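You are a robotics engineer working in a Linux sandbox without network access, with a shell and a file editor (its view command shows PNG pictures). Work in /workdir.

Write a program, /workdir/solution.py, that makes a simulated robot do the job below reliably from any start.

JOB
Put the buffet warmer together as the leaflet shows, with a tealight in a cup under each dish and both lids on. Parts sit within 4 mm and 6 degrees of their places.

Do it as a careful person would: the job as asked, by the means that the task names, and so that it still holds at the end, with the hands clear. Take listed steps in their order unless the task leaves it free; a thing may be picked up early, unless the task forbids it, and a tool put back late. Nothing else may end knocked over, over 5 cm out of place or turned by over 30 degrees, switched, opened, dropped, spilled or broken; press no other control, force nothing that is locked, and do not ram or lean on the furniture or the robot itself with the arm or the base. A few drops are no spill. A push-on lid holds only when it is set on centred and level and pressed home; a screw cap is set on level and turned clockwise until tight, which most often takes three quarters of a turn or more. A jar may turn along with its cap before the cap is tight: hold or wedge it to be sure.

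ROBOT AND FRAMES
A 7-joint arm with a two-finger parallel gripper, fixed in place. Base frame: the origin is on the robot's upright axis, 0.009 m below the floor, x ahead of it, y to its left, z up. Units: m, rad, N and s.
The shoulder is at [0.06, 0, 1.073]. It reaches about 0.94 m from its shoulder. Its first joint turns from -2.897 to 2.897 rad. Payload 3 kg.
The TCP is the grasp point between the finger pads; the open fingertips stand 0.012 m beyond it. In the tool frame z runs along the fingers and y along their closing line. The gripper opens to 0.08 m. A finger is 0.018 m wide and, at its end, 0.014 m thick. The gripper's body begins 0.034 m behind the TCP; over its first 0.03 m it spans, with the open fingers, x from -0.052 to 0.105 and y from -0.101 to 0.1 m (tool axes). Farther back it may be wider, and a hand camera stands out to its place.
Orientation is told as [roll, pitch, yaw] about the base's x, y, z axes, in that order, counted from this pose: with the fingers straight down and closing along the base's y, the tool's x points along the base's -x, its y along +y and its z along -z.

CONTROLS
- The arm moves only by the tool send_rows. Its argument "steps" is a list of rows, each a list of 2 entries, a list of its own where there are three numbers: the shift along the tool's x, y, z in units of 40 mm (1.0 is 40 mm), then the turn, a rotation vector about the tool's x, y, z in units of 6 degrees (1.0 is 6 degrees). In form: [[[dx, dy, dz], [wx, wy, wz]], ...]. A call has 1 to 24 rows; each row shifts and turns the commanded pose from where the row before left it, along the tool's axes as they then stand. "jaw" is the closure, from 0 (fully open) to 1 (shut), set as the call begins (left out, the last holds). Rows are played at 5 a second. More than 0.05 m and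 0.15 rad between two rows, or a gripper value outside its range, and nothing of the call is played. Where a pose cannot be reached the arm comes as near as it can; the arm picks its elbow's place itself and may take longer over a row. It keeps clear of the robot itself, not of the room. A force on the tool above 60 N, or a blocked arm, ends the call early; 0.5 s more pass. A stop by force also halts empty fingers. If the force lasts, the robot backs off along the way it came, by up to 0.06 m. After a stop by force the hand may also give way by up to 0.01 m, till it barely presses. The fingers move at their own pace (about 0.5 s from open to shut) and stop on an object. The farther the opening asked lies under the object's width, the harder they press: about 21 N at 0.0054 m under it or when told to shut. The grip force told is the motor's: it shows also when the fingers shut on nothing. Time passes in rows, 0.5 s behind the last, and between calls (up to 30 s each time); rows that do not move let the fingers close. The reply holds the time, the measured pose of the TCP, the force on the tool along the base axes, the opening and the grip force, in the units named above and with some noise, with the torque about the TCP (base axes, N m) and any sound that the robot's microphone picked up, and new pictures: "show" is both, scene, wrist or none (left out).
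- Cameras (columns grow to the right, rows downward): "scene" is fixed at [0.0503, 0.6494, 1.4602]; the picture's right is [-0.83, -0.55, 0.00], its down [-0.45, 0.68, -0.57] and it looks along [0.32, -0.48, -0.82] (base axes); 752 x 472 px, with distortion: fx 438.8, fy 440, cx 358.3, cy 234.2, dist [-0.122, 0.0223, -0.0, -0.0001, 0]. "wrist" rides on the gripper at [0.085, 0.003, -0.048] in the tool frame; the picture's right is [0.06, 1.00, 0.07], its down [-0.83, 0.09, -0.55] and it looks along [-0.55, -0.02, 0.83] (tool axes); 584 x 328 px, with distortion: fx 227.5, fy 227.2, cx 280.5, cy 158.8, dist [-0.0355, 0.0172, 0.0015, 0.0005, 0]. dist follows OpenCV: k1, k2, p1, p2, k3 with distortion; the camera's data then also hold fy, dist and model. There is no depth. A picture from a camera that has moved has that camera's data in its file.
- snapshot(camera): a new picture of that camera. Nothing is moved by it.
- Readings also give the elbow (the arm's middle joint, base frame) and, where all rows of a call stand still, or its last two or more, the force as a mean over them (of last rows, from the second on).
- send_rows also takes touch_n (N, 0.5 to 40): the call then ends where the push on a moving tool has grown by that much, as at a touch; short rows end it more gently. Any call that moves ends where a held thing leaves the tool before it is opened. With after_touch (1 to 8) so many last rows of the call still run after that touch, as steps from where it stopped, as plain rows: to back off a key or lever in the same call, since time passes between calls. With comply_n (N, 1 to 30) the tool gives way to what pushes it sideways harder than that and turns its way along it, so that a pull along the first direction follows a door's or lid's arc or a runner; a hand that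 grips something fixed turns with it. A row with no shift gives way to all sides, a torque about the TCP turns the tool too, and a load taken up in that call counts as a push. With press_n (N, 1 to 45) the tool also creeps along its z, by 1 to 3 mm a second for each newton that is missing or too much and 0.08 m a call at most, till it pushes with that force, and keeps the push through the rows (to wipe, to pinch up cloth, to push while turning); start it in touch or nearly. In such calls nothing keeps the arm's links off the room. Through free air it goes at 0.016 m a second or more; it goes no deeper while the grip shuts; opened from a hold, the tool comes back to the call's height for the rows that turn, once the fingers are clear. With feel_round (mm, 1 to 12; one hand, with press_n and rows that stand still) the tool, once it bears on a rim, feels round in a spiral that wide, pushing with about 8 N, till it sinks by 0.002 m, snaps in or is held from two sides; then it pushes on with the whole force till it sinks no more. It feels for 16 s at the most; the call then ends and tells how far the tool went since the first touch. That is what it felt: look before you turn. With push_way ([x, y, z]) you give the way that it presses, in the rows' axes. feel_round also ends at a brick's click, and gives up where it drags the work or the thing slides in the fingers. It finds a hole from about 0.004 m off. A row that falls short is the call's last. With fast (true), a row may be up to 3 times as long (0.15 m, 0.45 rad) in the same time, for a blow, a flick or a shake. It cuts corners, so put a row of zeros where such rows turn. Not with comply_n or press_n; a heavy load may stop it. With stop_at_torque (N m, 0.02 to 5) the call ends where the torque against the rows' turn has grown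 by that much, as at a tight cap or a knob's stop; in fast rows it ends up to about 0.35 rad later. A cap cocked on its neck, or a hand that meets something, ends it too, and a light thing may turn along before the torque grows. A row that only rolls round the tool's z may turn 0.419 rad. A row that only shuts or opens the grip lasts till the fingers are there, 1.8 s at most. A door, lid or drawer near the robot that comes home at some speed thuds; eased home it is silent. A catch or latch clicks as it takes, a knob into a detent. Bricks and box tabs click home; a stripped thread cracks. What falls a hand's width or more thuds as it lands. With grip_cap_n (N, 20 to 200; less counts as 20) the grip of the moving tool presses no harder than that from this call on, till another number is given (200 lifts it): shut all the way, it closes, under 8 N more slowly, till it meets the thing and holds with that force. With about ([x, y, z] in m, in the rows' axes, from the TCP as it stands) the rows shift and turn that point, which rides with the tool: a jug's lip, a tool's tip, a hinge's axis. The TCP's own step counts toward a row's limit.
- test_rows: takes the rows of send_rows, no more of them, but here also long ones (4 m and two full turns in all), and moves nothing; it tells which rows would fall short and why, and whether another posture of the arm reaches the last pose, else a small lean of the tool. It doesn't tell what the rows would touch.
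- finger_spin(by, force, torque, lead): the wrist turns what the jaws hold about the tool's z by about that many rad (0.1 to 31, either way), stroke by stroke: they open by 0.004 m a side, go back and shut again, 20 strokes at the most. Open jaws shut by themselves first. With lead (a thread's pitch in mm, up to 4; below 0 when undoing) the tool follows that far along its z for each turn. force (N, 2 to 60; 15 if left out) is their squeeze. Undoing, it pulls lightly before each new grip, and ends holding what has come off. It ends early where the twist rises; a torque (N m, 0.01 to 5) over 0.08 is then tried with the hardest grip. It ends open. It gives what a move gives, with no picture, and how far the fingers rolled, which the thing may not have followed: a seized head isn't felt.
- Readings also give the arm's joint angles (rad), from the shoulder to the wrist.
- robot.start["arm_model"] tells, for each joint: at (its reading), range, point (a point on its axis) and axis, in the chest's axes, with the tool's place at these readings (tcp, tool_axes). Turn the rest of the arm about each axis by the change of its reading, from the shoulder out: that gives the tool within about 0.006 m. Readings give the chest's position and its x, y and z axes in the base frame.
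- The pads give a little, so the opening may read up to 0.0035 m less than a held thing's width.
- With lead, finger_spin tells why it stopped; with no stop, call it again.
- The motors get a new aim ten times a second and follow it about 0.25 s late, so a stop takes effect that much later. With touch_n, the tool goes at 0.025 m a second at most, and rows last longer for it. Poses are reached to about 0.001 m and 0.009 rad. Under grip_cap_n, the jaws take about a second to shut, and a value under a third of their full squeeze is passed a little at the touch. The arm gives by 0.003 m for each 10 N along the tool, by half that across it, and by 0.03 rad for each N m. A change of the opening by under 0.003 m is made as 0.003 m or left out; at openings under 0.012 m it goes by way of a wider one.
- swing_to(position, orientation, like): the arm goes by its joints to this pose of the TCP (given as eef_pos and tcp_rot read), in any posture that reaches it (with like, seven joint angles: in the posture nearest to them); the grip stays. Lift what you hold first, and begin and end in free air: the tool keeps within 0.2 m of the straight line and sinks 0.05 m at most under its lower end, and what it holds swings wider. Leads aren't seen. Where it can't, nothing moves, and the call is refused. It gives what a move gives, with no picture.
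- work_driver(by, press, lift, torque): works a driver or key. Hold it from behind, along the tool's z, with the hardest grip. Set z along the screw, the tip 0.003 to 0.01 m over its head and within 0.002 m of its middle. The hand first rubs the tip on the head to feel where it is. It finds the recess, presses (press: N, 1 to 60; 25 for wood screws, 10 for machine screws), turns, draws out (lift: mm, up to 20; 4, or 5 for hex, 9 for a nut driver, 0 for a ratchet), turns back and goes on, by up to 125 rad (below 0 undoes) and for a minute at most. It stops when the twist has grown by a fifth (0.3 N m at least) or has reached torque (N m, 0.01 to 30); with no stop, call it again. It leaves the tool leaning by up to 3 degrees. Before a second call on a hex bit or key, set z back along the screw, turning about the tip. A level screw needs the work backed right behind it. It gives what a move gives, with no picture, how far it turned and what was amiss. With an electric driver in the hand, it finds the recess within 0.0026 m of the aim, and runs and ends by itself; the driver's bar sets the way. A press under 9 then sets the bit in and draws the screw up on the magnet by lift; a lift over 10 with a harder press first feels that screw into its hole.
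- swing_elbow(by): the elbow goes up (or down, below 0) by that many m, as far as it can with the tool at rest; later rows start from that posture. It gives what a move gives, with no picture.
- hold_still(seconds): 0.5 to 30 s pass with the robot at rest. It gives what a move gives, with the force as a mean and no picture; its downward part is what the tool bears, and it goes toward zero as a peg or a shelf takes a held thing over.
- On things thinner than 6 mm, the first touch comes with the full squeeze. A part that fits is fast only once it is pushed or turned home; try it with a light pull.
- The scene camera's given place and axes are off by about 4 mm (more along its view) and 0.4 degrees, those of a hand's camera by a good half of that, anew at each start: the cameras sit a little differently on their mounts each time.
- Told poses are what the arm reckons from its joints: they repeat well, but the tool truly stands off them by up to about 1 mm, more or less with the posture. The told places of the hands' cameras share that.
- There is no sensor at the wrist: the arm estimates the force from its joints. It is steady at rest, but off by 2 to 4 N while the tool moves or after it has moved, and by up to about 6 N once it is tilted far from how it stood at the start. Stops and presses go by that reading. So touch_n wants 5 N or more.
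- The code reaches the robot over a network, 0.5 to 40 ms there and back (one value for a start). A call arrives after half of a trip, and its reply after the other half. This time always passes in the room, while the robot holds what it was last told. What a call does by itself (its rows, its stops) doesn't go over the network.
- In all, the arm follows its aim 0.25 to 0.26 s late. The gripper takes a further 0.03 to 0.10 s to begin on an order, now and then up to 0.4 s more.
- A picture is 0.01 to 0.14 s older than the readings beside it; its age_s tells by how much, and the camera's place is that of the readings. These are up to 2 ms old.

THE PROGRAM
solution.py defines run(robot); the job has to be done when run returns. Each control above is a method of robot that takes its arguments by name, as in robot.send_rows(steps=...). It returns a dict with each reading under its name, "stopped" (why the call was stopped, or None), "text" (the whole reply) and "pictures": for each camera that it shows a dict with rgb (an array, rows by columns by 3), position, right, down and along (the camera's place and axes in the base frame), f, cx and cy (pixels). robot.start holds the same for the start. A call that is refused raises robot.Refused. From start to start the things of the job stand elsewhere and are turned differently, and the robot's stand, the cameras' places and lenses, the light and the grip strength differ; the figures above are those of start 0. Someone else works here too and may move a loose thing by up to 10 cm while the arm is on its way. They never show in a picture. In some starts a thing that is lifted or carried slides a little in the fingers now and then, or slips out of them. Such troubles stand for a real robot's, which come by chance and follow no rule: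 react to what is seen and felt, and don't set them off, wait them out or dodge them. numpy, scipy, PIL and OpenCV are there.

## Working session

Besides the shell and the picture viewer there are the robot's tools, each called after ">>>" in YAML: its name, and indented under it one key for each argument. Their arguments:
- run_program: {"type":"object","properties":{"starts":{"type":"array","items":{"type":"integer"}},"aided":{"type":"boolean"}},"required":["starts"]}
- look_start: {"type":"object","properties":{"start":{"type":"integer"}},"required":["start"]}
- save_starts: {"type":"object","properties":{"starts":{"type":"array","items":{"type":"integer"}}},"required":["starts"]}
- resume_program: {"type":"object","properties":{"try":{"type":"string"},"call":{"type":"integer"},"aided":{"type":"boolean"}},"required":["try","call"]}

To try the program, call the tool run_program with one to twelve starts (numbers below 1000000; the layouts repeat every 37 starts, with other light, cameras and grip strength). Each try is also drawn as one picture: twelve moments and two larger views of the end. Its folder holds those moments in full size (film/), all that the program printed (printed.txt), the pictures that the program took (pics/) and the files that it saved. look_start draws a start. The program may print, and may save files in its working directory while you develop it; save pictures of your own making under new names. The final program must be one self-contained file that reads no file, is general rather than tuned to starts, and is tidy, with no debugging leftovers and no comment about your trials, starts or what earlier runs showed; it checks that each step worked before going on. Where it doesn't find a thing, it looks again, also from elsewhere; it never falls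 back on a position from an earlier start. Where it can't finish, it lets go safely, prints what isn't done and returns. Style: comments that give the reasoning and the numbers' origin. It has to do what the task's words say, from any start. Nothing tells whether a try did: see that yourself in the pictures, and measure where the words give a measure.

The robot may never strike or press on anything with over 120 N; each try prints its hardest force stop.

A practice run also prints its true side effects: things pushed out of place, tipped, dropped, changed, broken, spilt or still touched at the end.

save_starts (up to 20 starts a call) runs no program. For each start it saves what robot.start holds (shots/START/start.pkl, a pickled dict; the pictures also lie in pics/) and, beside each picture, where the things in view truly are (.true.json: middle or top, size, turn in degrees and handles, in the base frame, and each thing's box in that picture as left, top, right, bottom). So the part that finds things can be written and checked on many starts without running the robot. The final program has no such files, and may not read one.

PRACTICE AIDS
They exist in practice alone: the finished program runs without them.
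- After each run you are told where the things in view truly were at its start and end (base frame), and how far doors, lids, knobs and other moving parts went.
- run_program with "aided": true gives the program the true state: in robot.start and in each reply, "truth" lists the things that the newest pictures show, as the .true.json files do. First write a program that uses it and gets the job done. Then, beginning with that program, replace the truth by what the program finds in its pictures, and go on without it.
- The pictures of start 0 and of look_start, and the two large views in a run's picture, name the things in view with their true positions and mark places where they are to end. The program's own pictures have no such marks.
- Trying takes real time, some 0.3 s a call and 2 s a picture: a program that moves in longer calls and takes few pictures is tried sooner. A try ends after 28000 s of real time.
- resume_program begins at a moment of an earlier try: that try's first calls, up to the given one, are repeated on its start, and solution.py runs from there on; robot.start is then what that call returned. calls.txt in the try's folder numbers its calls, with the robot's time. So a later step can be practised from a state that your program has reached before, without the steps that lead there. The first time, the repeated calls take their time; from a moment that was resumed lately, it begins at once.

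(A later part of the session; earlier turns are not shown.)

```bash
cd /workdir/dev; cat src/70_job.py
```

```text
# ---------------------------------------------------------------- building

MOST_SETBACKS = 20

# How far a part may sit off its grip, along and about the tool's axes. Flat pads leave it free
# only in their own plane; the frame and a dish also sag in their pinch, and a knob may roll.
IN_HAND = {name: np.array([2 * MM, 0.3 * MM, 2 * MM, 0.003, 0.04, 0.001]) for name in STEPS}
IN_HAND["frame"] = np.array([2 * MM, 0.3 * MM, 2 * MM, 0.04, 0.04, 0.001])
IN_HAND["dish"] = np.array([2 * MM, 0.5 * MM, 2 * MM, 0.06, 0.04, 0.001])
IN_HAND["lid"] = np.array([2 * MM, 0.5 * MM, 2 * MM, 0.02, 0.04, 0.04])
DISH_SAG = np.radians(2)

# Should a part catch on its seat's edge, it is aimed this much to each side in turn.
ASIDES = MM * np.array([(0, 0, 0), (0, 0, 0), (0, 1.5, 0), (0, -1.5, 0), (1.5, 0, 0), (-1.5, 0, 0)])


def offset(part, seat):
    return part.middle() - part.moved_to(seat.pose).middle()


def slid(part, hand):
    """Where its weight may have taken a held part: straight down, or a fallen panel round its tab."""
    depth = part.top() - (hand @ tip_points(0))[:, 2].min()
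    poses = [part.pose.shifted(-sink * Z) for sink in np.arange(3 * MM, depth, 1.5 * MM)]
    across = part.pose.R[:, 0]
    if part.name == "panel" and abs(across @ hand.R[:, 1]) > 0.7:
        axis = across * np.copysign(1, np.cross(part.pose.R[:, 2], Z) @ across)
        poses += [part.pose.turned(swing * axis, part.at(0, 0, PANEL[2] + 4))
                  for swing in np.arange(-0.15, part.pose.tilt + 0.15, 0.05)]
    return poses


def is_sunk(part, seat):
    """Is the part down in its seat, well within the 4 mm and 6 degrees asked, but for leaning panels?"""
    off = offset(part, seat)
    play = 9 * MM if part.name in ("panel", "frame") else 3.2 * MM
    askew = abs(wrap(part.pose.yaw - seat.pose.yaw, np.pi)) if part.shape.period else 0
    # A seated part may seem 1.5 mm too high at one side; one that hangs on a rim or a tab, 4 mm at least.
    rise = off[2] + np.max(part.shape.skin[:, :2] @ part.pose.R[2, :2])
    return norm(off[:2]) < play and abs(rise) < 2.7 * MM and askew < 0.06 and part.pose.tilt < 0.1


class Builder:
    """Takes the leaflet's steps in their order, and repeats one until it is seen to have worked."""

    def __init__(self, robot):
        self.arm = Arm(robot)
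        self.scene = Scene(self.arm)
        self.tried = []         # grips that have failed in this step
        self.spot = None        # where the work is, and so where to look after a setback
        self.held = None        # the part in the fingers,
        self.hold = None        # its pose in the tool's frame
        self.origin = None      # and the pose that it was taken from

    def lacking(self):
        """The steps that are still open, each with its number of parts."""
        names = [part.name for part in self.scene.placed]
        return {name: step.count - names.count(name) for name, step in STEPS.items()
                if names.count(name) < step.count}

    def free_seats(self, name):
        step, placed = STEPS[name], self.scene.placed
        seats = [Seat(carrier, upright(np.array(place) * MM * carrier.scale, step.yaw))
                 for carrier in placed if carrier.name == step.carrier for place in step.places]
        return [seat for seat in seats
                if not any(part.name == name and norm(offset(part, seat)) < 0.02 for part in placed)]

    def off_place(self, point):
        """How far a point is beside the nearest of the places, as they are counted from the base."""
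        return min(((point - self.scene.base.at(*place)) * (1, 1, 0)
                    for step in STEPS.values() for place in step.places), key=norm)

    def accept(self, part):
        """Count a loose part as placed if it sits in one of the free seats."""
        part.seat = next((seat for seat in self.free_seats(part.name) if is_sunk(part, seat)), None)
        if part.seat:
            self.scene.loose.remove(part)
            self.scene.placed.append(part)
            self.tried = []
            # Its height and lean are known better from the seat than from the pictures.
            if part.name != "panel":
                part.pose = upright(part.middle(), part.pose.yaw).at_height(part.seat.pose.p[2])
        return bool(part.seat)

    def plan(self, parts):
        """The best move of one of these parts to a seat. A fallen panel may have to go by way of its board."""
        scene, best, options = self.scene, None, []
        for part in parts:
            strays = [other for other in scene.loose if other is not part]
            seats = [seat for seat in self.free_seats(part.name) if not part.moved_to(seat.pose).lies_under(strays)]
            options.append((part, Planner(scene, part), seats))
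        for part, planner, seats in options:
            best = planner.best(part, seats, self.tried, best.cost if best else np.inf) or best
        for (part, planner, seats), board in product(options, scene.fixtures):
            if not best and (part.name, board.name) == ("panel", "board"):
                best = planner.best(part, planner.lay_byes(part, board, seats), self.tried)
        return best

    def review(self, views):
        for gone in self.scene.review(views, self.spot):
            self.spot = gone.middle()
            raise Setback(f"a {gone.name} is not where it should be")

    def examine(self, part, yaw, last=False):
        """Measure a part and its neighbours from close by: along `yaw`, first or `last`, and from the side."""
        arm, scene = self.arm, self.scene
        self.spot = part.middle()
        aside = yaw - np.copysign(1.4, yaw - bearing(self.spot - arm.shoulder) - 0.8)
        scene.travel(arm.pose.at_height(max(arm.pose.p[2], scene.table + 0.17)))
        arm.grip(FULL_OPENING)
        views = [scene.look(self.spot, way) for way in ((aside, yaw) if last else (yaw, aside))]
        self.review(views)
        if not part.shape.period:
            part.pose = true_way_up(part, views, scene.others(part))
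        if not scene.confirm(part, views):
            raise Setback(f"the {part.name} cannot be made out")

    def grasp(self, plan):
        arm, scene = self.arm, self.scene
        part, grip = plan.part, plan.grip
        arm.grip(grip.opening)
        # The last look is taken with the fingertips 25 mm over the part.
        rise = part.top() - (part.pose @ grip.hand).p[2] + 37 * MM
        scene.travel((part.pose @ grip.hand).shifted(rise * Z))
        share = scene.track(part, [scene.picture()], SLID)
        if share is not None and share < (GONE + SEEN) / 2:
            raise Setback(f"the {part.name} has been moved")
        hand = part.pose @ grip.hand
        self.tried.append(hand)
        up = unit(Z - hand.R[:, 1] * hand.R[2, 1])
        near = hand.shifted((rise - 20 * MM) * up)
        arm.go(near, touch_n=8)
        arm.settle(near, near.p)
        self.close_on(part, grip)

    def close_on(self, part, grip):
        arm, hand = self.arm, part.pose @ grip.hand
        arm.move(hand, stride=0.003, touch_n=6)
        if norm(arm.pose.p - hand.p) > 4 * MM:
            raise Setback(f"the hand met something on its way to the {part.name}")
        # A tealight is wax in thin foil; the rest is steel.
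        arm.grip(0, 6, grip_cap_n=25 if part.name == "tealight" else 60)
        if not 0.6 * grip.width < arm.opening < grip.width + 4 * MM:
            arm.grip(grip.opening)
            raise Setback(f"the fingers missed the {part.name}")
        # The pads centre the part and turn it square to themselves; other errors stay.
        error = hand.inv() @ arm.pose
        self.hold = (grip.hand @ Pose(error.p * (1, 0, 1), turn(rotvec(error.R) * Y))).inv()
        self.held, self.origin, arm.load_width = part, arm.pose @ self.hold, arm.opening

    def see_hold(self):
        """Measure how the held part sits in the fingers. Returns the view."""
        arm, scene, part = self.arm, self.scene, self.held
        view = scene.picture()
        arm.check_hold()
        part.pose = arm.pose @ self.hold
        others, slides = scene.others(part), slid(part, arm.pose)
        if part.name == "panel" and abs(self.hold.R[1, 1]) > 0.7:
            part.pose = locate_edge_on(part, view, others, arm.pose, slides)
        else:
            pose, share = locate(part, [view], others, IN_HAND[part.name], arm.pose, slides)
            part.pose = pose if share and share > SEEN else part.pose
        self.hold = arm.pose.inv() @ part.pose
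        return view

    def lift(self):
        self.arm.go(self.arm.pose.shifted(25 * MM * Z), stride=0.006)

    def comes_along(self, grip):
        """Lift the part that has just been gripped. Returns whether it is still as deep in the fingers."""
        self.lift()
        if self.held.name == "dish":
            self.hold = self.hold.turned(np.copysign(DISH_SAG, self.hold.p[1]) * X, np.zeros(3))
        self.see_hold()
        return norm((self.hold @ grip.hand).p) < 7 * MM

    def pick_up(self, plan):
        self.grasp(plan)
        if not self.comes_along(plan.grip):
            # The fingers stay around it while they take it anew, or a panel could topple.
            self.arm.move(self.origin @ self.hold.inv(), stride=1.5 * MM, touch_n=6)
            self.open_hand(plan.grip.opening)
            self.close_on(plan.part, plan.grip)
            if not self.comes_along(plan.grip):
                raise Setback(f"the {plan.part.name} keeps sliding in the fingers")

    def let_hang(self, plan):
        """If a fallen panel swings about its tab, its weight is left to stand it up. Returns a new plan."""
        arm, panel = self.arm, plan.part
        yaw = arm.spin(arm.pose)
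        to_foot = heading(yaw) @ (panel.pose.p - arm.pose.p)
        # High enough for it to hang clear of the other panel.
        arm.go(arm.pose.at_height(self.scene.table + 0.24), stride=0.008)
        self.see_hold()
        # Friction stops the swing early; turning the fingers the panel's way takes up some of the rest.
        self.scene.travel(arm.drawn_in(hand_pose(arm.pose.p, yaw, np.copysign(0.35, to_foot))), panel)
        self.see_hold()
        self.origin = Pose(self.origin.p, panel.pose.R)
        grip = plan.grip._replace(hand=self.hold.inv())
        plan = Planner(self.scene, panel).best(panel, self.free_seats("panel"), given=grip)
        if not plan:
            raise Setback("the panel hangs so that it cannot be set in")
        return plan

    def carry(self, goal):
        """Take the held part to 25 mm over where it would begin to sink into a seat at the goal."""
        part = self.held
        part.pose = self.arm.pose @ self.hold
        hand = goal.shifted((STEPS[part.name].entry * part.scale + 25) * MM * Z) @ self.hold.inv()
        # Turning on the spot is no small move: the gripper's body is 0.2 m wide.
        if norm((goal.p - part.pose.p)[:2]) < 12 * MM and norm(rotvec(goal.R @ part.pose.R.T)) < 0.12:
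            self.arm.go(hand, stride=0.006)
        else:
            self.scene.travel(hand, part)

    def sight_in(self, seat):
        """See the held part and what it goes onto in one picture, so that the camera's errors cancel."""
        view, carrier = self.see_hold(), seat.carrier
        # A dish goes wherever the frame sways.
        for part in (carrier.seat.carrier, carrier) if carrier.name == "dish" else (carrier,):
            share = self.scene.track(part, [view], IN_SEAT[part.name])
            if share is not None and share < GONE and part in self.scene.placed:
                self.spot = part.middle()
                raise Setback(f"the {part.name} is not where it was")

    def aim(self, plan):
        """So that the parts' plays do not add up, 0.6 mm of each is spent toward the true place."""
        seat, off = plan.seat.pose, self.off_place(plan.seat.pose.p)
        seat = seat.shifted(-unit(off) * min(norm(off), 0.6 * MM))
        return seat @ release(self.held, self.hold.inv(), self.arm.opening, plan.tilt)

    def lower(self, goal):
        """Lower the held part gently toward the goal, until it is there or touches something."""
        arm, part = self.arm, self.held
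        depth = (STEPS[part.name].entry * part.scale + 4) * MM
        over = goal.shifted(depth * Z)
        arm.move(over @ self.hold.inv(), touch_n=8)
        arm.settle(over @ self.hold.inv(), over.p)
        arm.check_hold()
        # Half a millimetre too deep presses with under 2 N. A stop comes 0.25 s late, so slowly.
        down = goal.p - (arm.pose @ self.hold).p - 0.5 * MM * Z
        if arm.move(arm.pose.shifted(down), stride=max(1.5 * MM, depth / 22), touch_n=6):
            arm.move(arm.pose.shifted(MM * Z))
        arm.check_hold()

    def is_down(self, goal):
        return (self.arm.pose @ self.hold).p[2] - goal.p[2] < STEPS[self.held.name].slack * MM

    def open_hand(self, opening):
        arm = self.arm
        self.scene.shift(self.held, arm.pose @ self.hold @ self.held.pose.inv())
        self.held, arm.load_width = None, 0
        arm.grip(opening, 4)

    def let_go(self):
        """Open just enough to be clear of the part, and rise slowly until the fingers are past it."""
        self.open_hand(self.arm.opening + 10 * MM)
        self.arm.move(self.arm.pose.shifted(0.04 * Z), stride=0.01)

    def set_down(self, plan):
        part, seat = plan.part, plan.seat
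        for aside in ASIDES:
            self.carry(self.aim(plan))
            self.sight_in(seat)
            self.lower(self.aim(plan) @ Pose(aside))
            # The far end of the frame can pry the fingers apart before a touch is felt.
            if part.name == "frame" and self.is_down(self.aim(plan)):
                self.sight_in(seat)
            # A part that is only half righted is laid on its seat, where it cannot roll away.
            if norm(plan.tilt) > 0.7:
                return self.let_go()
            if self.is_down(self.aim(plan)):
                self.let_go()
                part.pose = seat.pose
                return
            self.lift()
        raise Setback(f"the {part.name} does not go into its seat")

    def put_back(self):
        for aside in ASIDES[1:]:
            self.carry(self.origin)
            self.lower(self.origin @ Pose(aside))
            if self.is_down(self.origin):
                break
        self.let_go()

    def add_one(self, name):
        arm = self.arm
        loose = [part for part in self.scene.loose if part.name == name]
        if not loose:
            raise Setback(f"no {name} is in sight")
        # What has fallen onto the warmer may sit in a seat already, or block one.
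        part, plan = min(loose, key=lambda part: norm(self.off_place(part.middle()))), self.plan(loose)
        if plan and norm(self.off_place(part.middle())) > 0.01:
            part = plan.part
        self.examine(part, arm.spin(plan.part.pose @ plan.grip.hand if plan else arm.pose), last=True)
        if self.accept(part):
            return
        plan = self.plan([part])
        if not plan:
            raise Setback(f"the {name} cannot be gripped where it is")
        self.pick_up(plan)
        if name == "panel" and norm(rotvec(self.hold.R @ plan.grip.hand.R)) > 0.1:
            plan = self.let_hang(plan)
        self.set_down(plan)
        self.examine(part, arm.spin(arm.pose))
        if not self.accept(part):
            raise Setback(f"the {name} does not yet sit right")

    def is_crooked(self, part):
        """Has a placed part, which can still be reached, used up more than its share of the 4 mm allowed?"""
        framed = "frame" not in self.lacking()
        if part.name == "panel":
            # It stands by itself up to 1.7 degrees. Once the frame is on, it goes with that.
            return part.pose.tilt > np.radians(1) and not framed
        # A dish stays within its play of the frame and of its lid.
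        limits = {"frame": 1.7 * MM, "lid": 2.3 * MM} if framed else {"tealight": 2.8 * MM}
        return norm(self.off_place(part.middle())) > limits.get(part.name, np.inf)

    def set_straight(self, part):
        """Slide a crooked part to its place without taking it out."""
        arm = self.arm
        plan = Planner(self.scene, part).best(part, [part.seat], self.tried)
        if plan:
            self.examine(part, arm.spin(part.pose @ plan.grip.hand), last=True)
        if plan and self.is_crooked(part):
            self.grasp(plan)
            seat = part.seat.pose
            goal = upright(seat.p - self.off_place(seat.p), part.pose.yaw + wrap(seat.yaw - part.pose.yaw, np.pi))
            hand = goal.at_height(self.origin.p[2] + PANEL_FALL * (part.name == "panel")) @ self.hold.inv()
            arm.settle(hand, hand.p)
            self.let_go()
            self.examine(part, arm.spin(arm.pose))

    def inspect(self):
        """Measure the finished warmer and its base in the same pictures."""
        scene = self.scene
        self.spot = scene.base.middle()
        views = scene.corner_views()
        scene.track(scene.base, views, 2 * SLID)
        self.review(views)

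    def straighten(self):
        """Set all crooked parts straight, in up to three rounds."""
        for rounds_left in (3, 2, 1, 0):
            if not self.lacking():
                self.inspect()
            if not rounds_left or not any(map(self.is_crooked, self.scene.placed)):
                break
            for part in filter(self.is_crooked, self.scene.placed):
                self.set_straight(part)

    def withdraw(self):
        """Put back what is held, and rise clear of everything."""
        arm = self.arm
        try:
            if self.held:
                arm.check_hold()
                self.put_back()
        except Setback:
            self.held.pose = arm.pose @ self.hold
            self.spot = self.held.middle()
            if not arm.has_lost_load():
                arm.move(arm.pose.at_height(self.scene.table + 14 * MM), stride=0.003, touch_n=6)
                self.let_go()
            self.held, arm.load_width = None, 0
        arm.move(arm.pose.at_height(max(arm.pose.p[2], self.scene.table + 0.23)), stride=0.015)
        arm.grip(FULL_OPENING)

    def build(self):
        for attempt in range(MOST_SETBACKS):
            # Steps of the golden angle never repeat a view.
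            self.scene.slant = 0.6 * np.sin(2.4 * attempt)
            try:
                if self.spot is None:
                    self.scene.survey()
                    self.spot = self.scene.base.middle()
                else:
                    self.withdraw()
                    self.scene.take_stock(self.spot)
                # What has not been found cannot be kept clear of. Low parts may turn up later.
                for name in filter(self.scene.missing, KIT if attempt < 2 else ["panel"]):
                    raise Setback(f"a {name} has not been found")
                self.straighten()
                while self.lacking():
                    self.add_one(next(iter(self.lacking())))
                    self.straighten()
                for part in filter(self.is_crooked, self.scene.placed):
                    if norm(self.off_place(part.middle())) > 3.6 * MM:
                        raise Setback(f"a {part.name} sits too far off its place")
                return
            except (Setback, self.arm.robot.Refused) as why:
                print(f"Setback: {why}.")
        raise Setback("there were too many setbacks")


def run(robot):
    builder = Builder(robot)
    try:
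        builder.build()
        print("The buffet warmer is complete.")
    except Setback as why:
        left = ", ".join(f"{count} x {name}" for name, count in builder.lacking().items())
        print(f"Stopped, because {why}. Not done: {left or 'setting the top straight'}.")
    try:
        builder.withdraw()
    except robot.Refused as why:
        print(f"The hand could not be taken clear: {why}")
```

```bash
cd /workdir/dev; cat src/60_scene.py
```

```text
# ------------------------------------------------------------ keeping track

# Large parts come first, since they hide small ones and rule out look-alikes.
KIT = {"base": 1, "frame": 1, "panel": 2, "dish": 2, "lid": 2, "tealight": 2, "cup": 2}
# How they may lean (rad): with one side up on a board, by about its thickness in their own radius.
LEANS = {"base": (0,), "frame": (0, 0.05), "panel": (0, 0.07), "dish": (0, 0.11), "lid": (0, 0.11),
         "tealight": (0, 0.2, 0.4), "cup": (0, 0.17, 0.33)}
# After a fall, large parts may be propped up on others, and small ones lie any way round.
PROPPED = (0, 0.12, 0.24, 0.36, 0.48)
TUMBLED = np.pi * np.array((0, 14, 7, 1, 13, 2, 12, 6, 8, 5, 9, 3, 11, 4, 10)) / 14
ON_TABLE = (0, 0.003, 0.006, 0.009)     # heights of a foot, from the table's up to a board's
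USUAL_TABLE = 0.74      # where the search for the table's height begins

# A part that is there shows 0.7 to 0.95 of its edges. Clutter bears out about 0.4.
PLAINLY, SEEN, GONE = 0.74, 0.55, 0.42

# Doubts for `fit`, in level axes along the part: one that is free, one that lies level, and one that can
# only have slid a little. The panels can lean 2.4 degrees, which shifts the frame by 4.5 mm.
FREE = np.repeat([4 * MM, 0.1], 3)
LEVEL = np.array([0.01, 0.01, 0.01, 0.001, 0.001, 0.05])
SLID = np.array([1.5 * MM, 1.5 * MM, 0.05 * MM, 2e-4, 2e-4, 0.01])
SWAYED = np.array([5 * MM, 1.5 * MM, 0.05 * MM, 2e-4, 2e-4, 0.01])
LEANING = np.array([1 * MM, 0.5 * MM, 0.05 * MM, 0.05, 2e-4, 0.005])
IN_SEAT = {**dict.fromkeys(SHAPES, SLID), "panel": LEANING, "frame": SWAYED}

Guess = namedtuple("Guess", "part score views")


class Scene:
    """Knows where the parts are, and moves the camera about to find out."""

    def __init__(self, arm):
        self.arm = arm
        self.mount = Mount(3 * MM, 0.005)
        self.base = None
        self.loose = []
        self.placed = []        # the base, and what has been seen to sit in its seat
        self.guesses = []       # what the latest search has turned up
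        self.fixtures = []      # the panels' board with its holders, and the leaflet
        self.table = USUAL_TABLE
        self.scale = 0.96
        self.slant = 0.0        # added to the yaw of every look, so that a second try sees other sides

    @property
    def parts(self):
        return self.placed + self.loose

    @property
    def large_parts(self):
        return [part for part in self.parts if part.shape.period]

    def others(self, part):
        return [other for other in self.parts if other is not part]

    def missing(self, name):
        return KIT[name] - sum(part.name == name for part in self.parts)

    def picture(self):
        self.arm.play([], 2, show="wrist")
        fingers = [Part("finger", self.arm.pose @ upright(side * self.arm.opening / 2 * Y, yaw))
                   for side, yaw in ((1, 0), (-1, np.pi))]
        return View(self.arm.reply["pictures"]["wrist"], self.mount, fingers)

    def travel(self, goal, held=None):
        """Go up, across and down. A load is carried low, so that it has not far to fall."""
        arm = self.arm
        load = arm.pose.inv() @ held.skin() if held else np.zeros((0, 3))
        height = Planner(self, held).travel_height(arm.pose, goal, load)
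        # The empty hand also stays over anything that may have been moved: panels stand 0.12 m tall.
        height = max(height, 0 if held else self.table + 0.16)
        pace = dict(stride=0.025, twist=0.09) if held else {}
        for pose in (arm.pose, goal):
            arm.go(pose.at_height(max(height, pose.p[2])), **pace)
        if not held:
            arm.unwind()
        if goal.p[2] < height:
            arm.go(goal, touch_n=8)

    def look(self, target, yaw, height=0.19, back=0.5, lean=0.0, over=0.16):
        """A picture from `height` above the target and `back` times that short of it.

        The wish gives way to the arm's reach, and the tool stays `over` the table.
        """
        out = bearing(target - self.arm.shoulder)
        hand = hand_pose(target, out + np.clip(wrap(yaw - out - 0.8) + 0.8 + self.slant, -1.6, 3.2), lean)
        eye = target + height * (Z - back * heading(self.arm.spin(hand)))
        hand = hand.shifted(eye - hand @ self.arm.camera)
        hand = hand.at_height(max(hand.p[2], self.table + over))
        for _ in range(20):
            if self.arm.strain(hand) < 0.5:
                break
            # The arm works best about 0.6 m from its axis.
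            offset = (hand.p - self.arm.shoulder) * (1, 1, 0)
            hand = hand.shifted(0.015 * unit(offset) * np.sign(0.6 - norm(offset)))
        clear = Planner(self).travel_height(hand, hand)
        self.travel(hand.at_height(max(hand.p[2], clear)))
        return self.picture()

    def shift(self, part, motion):
        """Move a part together with all that it carries."""
        part.pose = motion @ part.pose
        for rider in self.placed:
            if rider.seat and rider.seat.carrier is part:
                self.shift(rider, motion)

    def track(self, part, views, doubt=FREE):
        """Follow a part from where it is thought to be. Returns its support, None if it is hidden."""
        pose, share = locate(part, views, self.others(part), doubt)
        if share and share > SEEN:
            self.shift(part, pose @ part.pose.inv())
        return share

    def confirm(self, part, views, doubt=FREE):
        return (self.track(part, views, doubt) or 0) > SEEN

    def review(self, views, spot, least=GONE, spared=()):
        """Follow all parts near a spot. Forget and return those whose place is plainly empty."""
        gone = []
        lids = [part for part in self.parts if part.name == "lid"]
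        framed = any(part.name == "frame" and part.top() > self.table + 0.1 for part in self.parts)
        for part in self.parts:
            placed = part in self.placed
            # A lid leaves only 2 mm of a dish's rim in sight, and its own edge would pass for that.
            hidden = part.name == "dish" and part.lies_under(lids) > 0.3
            # The frame leaves one long side of the base in sight, along which a fit could wander.
            hidden |= framed and part is self.base
            if norm((part.pose.p - spot)[:2]) < (0.3 if placed else 0.15) and not hidden:
                share = self.track(part, views, IN_SEAT[part.name] if placed else FREE)
                part.doubtful &= (share or 0) <= PLAINLY
                # What is under the frame is dimly seen, but cannot get away.
                caged = framed and placed and part.foot() < self.table + 0.03
                if share is not None and share < least and not caged and part not in spared:
                    gone.append(part)
        for part in gone:
            self.forget(part)
        return gone

    def forget(self, part):
        for group in (self.placed, self.loose):
            if part in group:
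                group.remove(part)
        for rider in [rider for rider in self.placed if rider.seat and rider.seat.carrier is part]:
            self.forget(rider)

    def is_possible(self, part):
        """A part can be neither in the table nor in another part, but for a tealight in a cup."""
        skin, middle = part.skin(), part.middle()[None]
        for other in self.others(part):
            pair = {part.name: part, other.name: other}
            if len(pair) == 1 and norm(other.middle() - middle) < 12 * MM:
                return False
            if set(pair) == {"cup", "tealight"} and pair["tealight"].foot() > pair["cup"].foot() + 2 * MM:
                continue
            if other.blocks(middle, middle, MM):
                return False
            if other.name != "dish" and other.blocks(skin, skin, -1.5 * MM).mean() > 0.15:
                return False
        return part.foot() > self.table - 5 * MM

    def refine(self, part, views):
        """Fit a guess to the views. Returns whether it is worth keeping."""
        fit([part], views, self.parts, FREE)
        if (support(part, views, self.parts) or 0) < GONE or not self.is_possible(part):
            return False
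        part.pose, _ = locate(part, views, self.parts, FREE)
        # A part can lie in so many ways that one would always fit some corner or the edge of a lid.
        return part.pose.tilt < 0.45 or (weakest_support(part, views, self.parts) > 0.48
                                         and part.lies_under(self.large_parts) < 0.3)

    def search(self, name, volume, leans, heights=ON_TABLE, lying=False):
        """Guess where the missing parts of a kind are, and take a plain match at once."""
        for lean in leans:
            if self.missing(name):
                new = volume.candidates(name, self.scale, stances(name, lean, lying), heights, 10)
                new = [Guess(part, score, volume.views) for score, part in new if self.refine(part, volume.views)]
                self.guesses += new
                if self.adopt(new, PLAINLY):
                    self.adopt_rest(name, PLAINLY)

    def adopt(self, guesses, least):
        """Take the best of these guesses, if its support exceeds the least. Returns whether it did."""
        rated = [(support(part, views, self.parts) or 0, score, part) for part, score, views in guesses
                 if part not in self.parts and self.is_possible(part)]
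        share, score, part = max(rated, key=lambda entry: sum(entry[:2]), default=(0, 0, None))
        # Clutter may do well by one of the two measures, but not by both.
        if share <= least or score + share < 1.12:
            return False
        part.doubtful = share <= PLAINLY
        self.add(part)
        return True

    def adopt_rest(self, name, least=SEEN):
        """Each find changes what hides the other guesses and what they are seen against."""
        for _ in range(self.missing(name)):
            self.adopt([guess for guess in self.guesses if guess.part.name == name], least)

    def add(self, part):
        if part.name == "base":
            self.base, self.placed = part, [part]
        else:
            self.loose.append(part)

    def search_all(self, volume, thorough):
        """Search for parts as they come, then in the likeliest ways to end a fall, or in all."""
        for name in KIT:
            self.search(name, volume, LEANS[name])
        self.search("panel", volume, PROPPED if thorough else PROPPED[:2], lying=True)
        for name in ("tealight", "cup"):
            self.search(name, volume, TUMBLED if thorough else TUMBLED[:3], np.arange(0, 0.04, 0.003))
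        if thorough:
            self.search("panel", volume, PROPPED, np.arange(0.015, 0.04, 0.006), lying=True)
            self.search("panel", volume, np.arange(0, 0.7, 0.1), np.arange(0, 0.03, 0.006))
            for name in ("frame", "dish", "lid"):
                self.search(name, volume, PROPPED, np.arange(0, 0.135, 0.006))

    def find_fixtures(self, volume):
        """Note what else the hand has to keep clear of. These plain outlines match to 0.75 and more."""
        self.fixtures = []
        for name, scale, height in (("board", self.scale, 0), ("leaflet", 1, 3 * MM)):
            # Both have their high end away from the robot.
            turns = [R for R in stances(name) if R[:, 1] @ (self.base.pose.p - self.arm.shoulder) > 0]
            rated = []
            for score, part in volume.candidates(name, scale, turns, [height], 15):
                fit([part], volume.views, self.parts, LEVEL * (1, 1, 0.1, 1, 1, 1), (9, 7, 5, 4, 3, 2))
                share = support(part, volume.views, self.parts) or 0
                if share > 0.65 and score + share > 1.3:
                    rated.append((score + share, part))
            if rated:
                self.fixtures.append(max(rated, key=lambda entry: entry[0])[1])

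    def base_guesses(self):
        """Rough places of the base: first from the fixed camera, then from a sweep of the hand's."""
        def best_in(view, count):
            volume = Volume([view], upright(self.arm.shoulder).at_height(USUAL_TABLE), (1, 1), 5 * MM)
            # In one view, height and size cannot be told apart; only the place counts here.
            for score, part in volume.candidates("base", self.scale, stances("base", cell=5 * MM),
                                                 (-0.04, -0.02, 0, 0.02, 0.04), count):
                ray = part.pose.p - view.pose.p
                if score > 0.45:
                    yield upright(view.pose.p + ray * (USUAL_TABLE - view.pose.p[2]) / ray[2], part.pose.yaw)

        yield from best_in(View(self.arm.robot.start["pictures"]["scene"], Mount(4 * MM, 0.007)), 1)
        for way in (0.7, 0, -0.7, -1.4, 1.4, 2.1):
            self.travel(hand_pose(self.arm.shoulder + 0.45 * heading(way), way))
            yield from best_in(self.picture(), 1)

    def overview(self, base, over=0.16):
        """Views of the base and of both its sides. Turning and leaning the hand shows how the camera sits."""
        out = bearing(base.p - self.arm.shoulder)
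        out += wrap(base.yaw + np.pi / 2 - out, np.pi)
        middle = upright(base.p, out)
        # ahead of the base, to its left, the hand's yaw, the camera's height, the hand's lean
        stations = ((-0.15, 0.36, 3.0, 0.3, 0), (-0.08, 0.36, 0, 0.33, 0), (0, 0.35, -1.5, 0.33, 0),
                    (0, 0, -1.5, 0.25, 0.25), (-0.08, 0, 0, 0.33, 0), (0, 0, 0, 0.27, -0.35),
                    (-0.08, -0.33, 0, 0.33, 0), (0, -0.33, 1.5, 0.33, 0), (-0.1, -0.3, 3.0, 0.3, 0),
                    (-0.05, 0, 3.0, 0.27, 0), (0, 0, 1.5, 0.25, 0.25))
        return [self.look(middle @ (ahead, left, 0), out + yaw, height, 0.5 + 0.7 * lean, lean, over)
                for ahead, left, yaw, height, lean in stations]

    def corner_views(self):
        """From beyond its two nearest corners, the base shows its ends and a side even under the frame."""
        base = self.base
        corners = [(base.at(x * BASE_HALF[0], y * BASE_HALF[1], 0), bearing(base.pose.R @ (-x, -y, 0)))
                   for x, y in product((-1, 1), repeat=2)]
        corners.sort(key=lambda corner: norm(corner[0] - self.arm.shoulder))
        return [self.look(corner, inward, 0.25) for corner, inward in corners[:2]]

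    def whole_table(self, views):
        return Volume(views, upright(self.base.pose.p, self.base.pose.yaw), (0.7, 0.35))

    def survey(self):
        """Find the base, calibrate the camera on it and find the other parts beside it."""
        for guess in self.base_guesses():
            views = self.overview(guess)
            (_, base), = Volume(views, guess, (0.22, 0.16)).candidates(
                "base", self.scale, stances("base"), np.arange(-0.04, 0.04, 0.003), 1)
            fit([base], views, [], LEVEL, (9, 8, 7, 6, 5, 5, 4, 4, 3, 3, 2, 1.5), calibrate=True)
            if (support(base, views, []) or 0) > 0.65:
                self.add(base)
                self.table, self.scale = base.pose.p[2], base.scale
                volume = self.whole_table(views)
                for name in KIT:
                    self.search(name, volume, LEANS[name])
                    self.adopt_rest(name)
                large = self.large_parts
                fit(large, views, self.parts, np.r_[LEVEL, np.tile(FREE, len(large) - 1)], calibrate=True)
                self.table, self.scale = base.pose.p[2], base.scale
                for part in self.parts:
                    part.scale = self.scale
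                self.find_fixtures(self.whole_table(views))
                return
            self.mount.error = np.zeros(6)
        raise Setback("the warmer's base is nowhere to be seen")

    def find_missing(self, views, spot):
        """Search near the spot, and if need be look over the whole table."""
        self.guesses = []
        self.search_all(Volume(views, upright(spot), (0.22, 0.22)), thorough=True)
        if any(map(self.missing, KIT)):
            self.search_all(self.whole_table(views + self.overview(self.base.pose, 0.23)), thorough=False)
        for name in KIT:
            self.adopt_rest(name)

    def take_stock(self, spot):
        """After a surprise: look all round the spot for whatever has moved."""
        spot = np.r_[spot[:2], self.table]
        out = bearing(spot - self.arm.shoulder)
        views = [self.look(spot, out + yaw, 0.29, 0.45, over=0.23) for yaw in (-1.5, 0, 1.5, 3.0)]
        self.review(views, spot, SEEN, spared=self.placed)
        # What was never plainly seen may be clutter, and has to win against all other guesses again.
        self.loose = [part for part in self.loose if not part.doubtful]
        self.find_missing(views, spot)
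        # What has fallen may hide what is in place, so that is judged only now.
        if self.review(views, spot, SEEN, spared=self.loose):
            self.find_missing(views, spot)
```

```bash
cd /workdir/dev; cat src/00_head.py src/40_arm.py
```

```text
"""Put the buffet warmer together in the order that its leaflet shows.

The base stays where it stands. Onto it go the two burner cups, the tealights,
the side panels, the top frame, the dishes and the lids.

The fits leave about a millimetre of play, so every part is located by fitting a
model of its edges to pictures of the hand camera, whose mounting is calibrated
on the base first. A part is looked at again just before it is gripped, in the
hand just before it is set down, and once more after it has been let go.
"""
from collections import namedtuple
from functools import cached_property
from itertools import product

import cv2
import numpy as np
from scipy import ndimage
from scipy.linalg import eigh
from scipy.spatial import ConvexHull, cKDTree
from scipy.spatial.transform import Rotation

MM = 0.001
X, Y, Z = np.eye(3)


# ---------------------------------------------------------------- geometry

def unit(v):
    v = np.asarray(v, float)
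    return v / (np.linalg.norm(v, axis=-1, keepdims=True) + 1e-12)


def norm(v):
    return np.linalg.norm(v, axis=-1)


def turn(rotvec):
    return cv2.Rodrigues(np.array(rotvec, float))[0]


def rotvec(matrix):
    return Rotation.from_matrix(matrix).as_rotvec()


def wrap(angle, period=2 * np.pi):
    return (angle + period / 2) % period - period / 2


def bearing(v):
    return float(np.arctan2(v[1], v[0]))


def heading(angle):
    return np.array([np.cos(angle), np.sin(angle), 0.0])


class Pose:
    """A rigid placement: `pose @ pose` chains, `pose @ points` maps points."""

    def __init__(self, p=(0, 0, 0), R=np.eye(3)):
        self.p = np.array(p, float)
        self.R = np.array(R, float)

    def __matmul__(self, other):
        if isinstance(other, Pose):
            R = self.R @ other.R
            # One Newton step toward a true rotation keeps rounding errors from building up.
            return Pose(self.p + self.R @ other.p, 1.5 * R - 0.5 * R @ R.T @ R)
        return np.asarray(other, float) @ self.R.T + self.p

    def inv(self):
        return Pose(-self.p @ self.R, self.R.T)

    def shifted(self, by):
        return Pose(self.p + by, self.R)

    def turned(self, by, about=None):
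        about = self.p if about is None else about
        R = turn(by)
        return Pose(about + R @ (self.p - about), R @ self.R)

    def at_height(self, z):
        return Pose((*self.p[:2], z), self.R)

    @property
    def yaw(self):
        return bearing(self.R[:, 0])

    @property
    def tilt(self):
        return float(np.arccos(np.clip(self.R[2, 2], -1, 1)))


def upright(p, yaw=0.0):
    return Pose(p, turn(yaw * Z))


# --------------------------------------------------------------------- arm

DOWN = np.diag([-1.0, 1.0, -1.0])       # the tool's axes at roll, pitch and yaw 0
ROW_SHIFT, ROW_TURN, ROWS_PER_CALL = 0.04, np.radians(6), 24
STILL = [[0, 0, 0], [0, 0, 0]]
FULL_OPENING = 0.08


class Setback(Exception):
    """A step did not go as planned; it may be tried again."""


def hand_pose(p, yaw, lean=0.0, roll=0.0):
    """The hand with its camera looking along `yaw`; `lean` points the fingers that way too."""
    return Pose(p, turn(yaw * Z) @ turn(roll * X) @ turn(-lean * Y) @ DOWN)


def split_turn(R):
    """The yaw of an upright hand and the shortest tilt from it to R, in that hand's axes."""
    axis = np.cross(-Z, R[:, 2])
    tilt = unit(axis) * np.arctan2(norm(axis), -R[2, 2])
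    plumb = turn(-tilt) @ R
    return bearing(-plumb[:, 0]), tilt @ plumb


def shortfall(room, least, ample):
    """A cost for having less room than is ample; infinite below the least."""
    return np.inf if room < least else max(0.0, (ample - room) / (ample - least)) ** 2


class Arm:
    """Moves the tool along straight lines and keeps the latest readings."""

    def __init__(self, robot):
        self.robot = robot
        model = robot.start["arm_model"]
        point, axis = np.array(model["point"]), unit(model["axis"])
        self.limits = np.array(model["range"])
        self.shoulder = point[1] + robot.start["chest position"]
        upper, fore, hand = point[3] - point[1], point[5] - point[3], model["tcp"] - point[5]
        self.links = norm(upper), norm(fore)
        self.cranks = np.arccos(unit(upper) @ axis[2]), np.arccos(unit(fore) @ axis[4])
        self.wrist = hand @ axis[6], norm(np.cross(hand, axis[6]))
        self.load_width = 0.0   # the opening on what is held
        self.take(robot.start)
        self.camera = self.pose.inv() @ robot.start["pictures"]["wrist"]["position"]

    def take(self, reply):
        self.reply = reply
        self.pose = Pose(reply["eef_pos"], Rotation.from_euler("xyz", reply["tcp_rot"]).as_matrix() @ DOWN)
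        self.force = np.array(reply["contact_force"], float)
        self.opening = reply["gripper_width"]
        self.joints = np.array(reply["joint angles"], float)

    def posture(self, pose):
        """Joint angles for a pose, with the elbow straight up, and how much reach is left."""
        (upper, fore), z = self.links, pose.R[:, 2]
        forearm = unit((pose.p - self.shoulder) * (1, 1, 0))
        # The wrist is cranked toward the forearm, whose direction in turn depends on the wrist.
        for _ in range(8):
            crank = unit(forearm - z * (forearm @ z))
            wrist = pose.p - self.wrist[0] * z - self.wrist[1] * crank - self.shoulder
            span, out = norm(wrist), heading(bearing(wrist))
            bend = np.arccos(np.clip((span ** 2 - upper ** 2 - fore ** 2) / (2 * upper * fore), -1, 1))
            q2 = (np.arccos(wrist[2] / span) - self.cranks[0]
                  - np.arctan2(fore * np.sin(bend), upper + fore * np.cos(bend)))
            q4 = bend + sum(self.cranks)
            forearm = out * np.sin(q2 + q4) + Z * np.cos(q2 + q4)
        hinge, level = unit(np.cross(forearm, z)), np.cross(Z, out)
        q5 = np.arctan2(np.cross(level, hinge) @ forearm, level @ hinge)
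        q7 = np.arctan2(np.cross(hinge, pose.R[:, 1]) @ z, hinge @ pose.R[:, 1])
        middle = self.limits[6].mean()
        q = np.array([bearing(wrist), q2, 0, q4, q5, np.arccos(forearm @ z), middle + wrap(q7 - middle)])
        return q, upper + fore - span

    def strain(self, pose):
        """A cost for poses near the arm's limits; infinite for those beyond them."""
        q, spare = self.posture(pose)
        to_stop = np.minimum(q - self.limits[:, 0], self.limits[:, 1] - q).min()
        # Joints 5 and 7 line up where joint 6 is 0; near there the wrist may flip over.
        return (shortfall(spare, 2 * MM, 14 * MM) + shortfall(to_stop, 0.08, 0.3)
                + shortfall(q[5], 0.15, 0.35) + shortfall(1.5 - abs(q[4]), 0, 0.6)
                + shortfall(-pose.R[2, 2], 0.3, 0.55))

    def wrist_balls(self, pose):
        """The middles of the balls that the wrist may fill; the forearm joins it from one side.

        The arm picks its elbow's place itself. That swings the forearm by up to 0.3 rad, and the
        wrist round the tool by the more, the nearer forearm and tool are to one line.
        """
        q, _ = self.posture(pose)
        play = np.arctan2(0.3, np.sin(q[5]))
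        hinge = np.array([(self.wrist[1], side, -self.wrist[0]) for side in (0, 0.04, 0.08)])
        return np.vstack([pose @ Pose(R=turn((swing - q[6]) * Z)) @ hinge for swing in (-play, 0, play)])

    def drawn_in(self, pose):
        """The pose, shifted toward the arm's axis until 15 mm of reach are left."""
        lack = max(0, 15 * MM - self.posture(pose)[1])
        return pose.shifted(-lack * unit((pose.p - self.shoulder) * (1, 1, 0)))

    def spin(self, pose):
        """The hand's yaw, counted so that the last joint need not pass its stop."""
        middle = bearing(pose.p - self.shoulder) - self.limits[6].mean()
        return middle + wrap(split_turn(pose.R)[0] - middle)

    def between(self, a, b, stride=0.04, twist=0.12):
        """Poses from a (left out) to b, at most a stride and a twist apart."""
        yaws = self.spin(a), self.spin(b)
        tilts = split_turn(a.R)[1], split_turn(b.R)[1]
        swing = np.hypot(yaws[1] - yaws[0], norm(tilts[1] - tilts[0]))
        count = int(np.ceil(max(norm(b.p - a.p) / stride, swing / twist, 1e-6)))
        way = [Pose(a.p + s * (b.p - a.p),
                    turn((yaws[0] + s * (yaws[1] - yaws[0])) * Z) @ DOWN
                    @ turn(tilts[0] + s * (tilts[1] - tilts[0])))
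               for s in np.arange(1, count) / count]
        # Turning a leaning hand swings the wrist about, perhaps farther out than at either end.
        return [self.drawn_in(pose) if swing > 0.2 else pose for pose in way] + [b]

    def play(self, poses, rest=1, show=None, **options):
        """Run through these poses, one a row. Returns why the arm stopped early, or None."""
        rows = []
        for a, b in zip([self.pose] + poses, poses):
            step = a.inv() @ b
            rows.append([(step.p / ROW_SHIFT).tolist(), (rotvec(step.R) / ROW_TURN).tolist()])
        rows += [STILL] * rest
        while rows:
            steps, rows = rows[:ROWS_PER_CALL], rows[ROWS_PER_CALL:]
            if show and not rows:
                options["show"] = show
            self.take(self.robot.send_rows(steps=steps, **options))
            if self.reply["stopped"]:
                break
        return self.reply["stopped"]

    def move(self, *goals, stride=0.04, twist=0.12, **options):
        poses = []
        for a, b in zip((self.pose,) + goals, goals):
            poses += self.between(a, b, stride, twist)
        return self.play(poses, **options)

    def has_lost_load(self):
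        # A panel that has slid to the very tips still reads two thirds of its width.
        return self.load_width > 0 and self.opening < 0.45 * self.load_width

    def check_hold(self):
        if self.has_lost_load():
            raise Setback("the part slipped out of the fingers")

    def go(self, goal, **options):
        """A move through free air: it has to arrive, and with its load."""
        if norm(goal.p - self.pose.p) > 2 * MM or norm(rotvec(goal.R @ self.pose.R.T)) > 0.02:
            stopped = self.move(goal, **options)
            self.check_hold()
            # At full stretch the arm may fall a little short without having met anything.
            if norm(goal.p - self.pose.p) > (6 * MM if stopped else 20 * MM):
                raise Setback("the hand met something" if stopped else "the hand's aim is out of reach")

    def settle(self, goal, point):
        """Bring a point that rides with the hand to within 0.4 mm of where the goal puts it.

        The joints stick until their aim is about 1 mm or 0.009 rad ahead, so the error is fed
        back a few times, and turns below that are made up for by shifting.
        """
        local = goal.inv() @ point
        for _ in range(5):
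            error = point - self.pose @ local
            askew = norm(rotvec(goal.R @ self.pose.R.T)) > 0.008
            if not askew and norm(error * (1, 1, 0.5)) < 0.4 * MM:
                break
            if self.move(goal if askew else self.pose.shifted(error), stride=0.01):
                break

    def unwind(self):
        """Swing back to the usual posture if the wrist has flipped over."""
        usual = self.posture(self.pose)[0]
        if self.strain(self.pose) < np.inf and norm((self.joints - usual)[4:]) > 1.8:
            angles = Rotation.from_matrix(self.pose.R @ DOWN).as_euler("xyz")
            self.take(self.robot.swing_to(position=self.pose.p.tolist(), orientation=angles.tolist(),
                                          like=usual.tolist()))

    def grip(self, opening, rest=3, **options):
        self.play([], rest, jaw=float(np.clip(1 - opening / FULL_OPENING, 0, 1)), **options)
```

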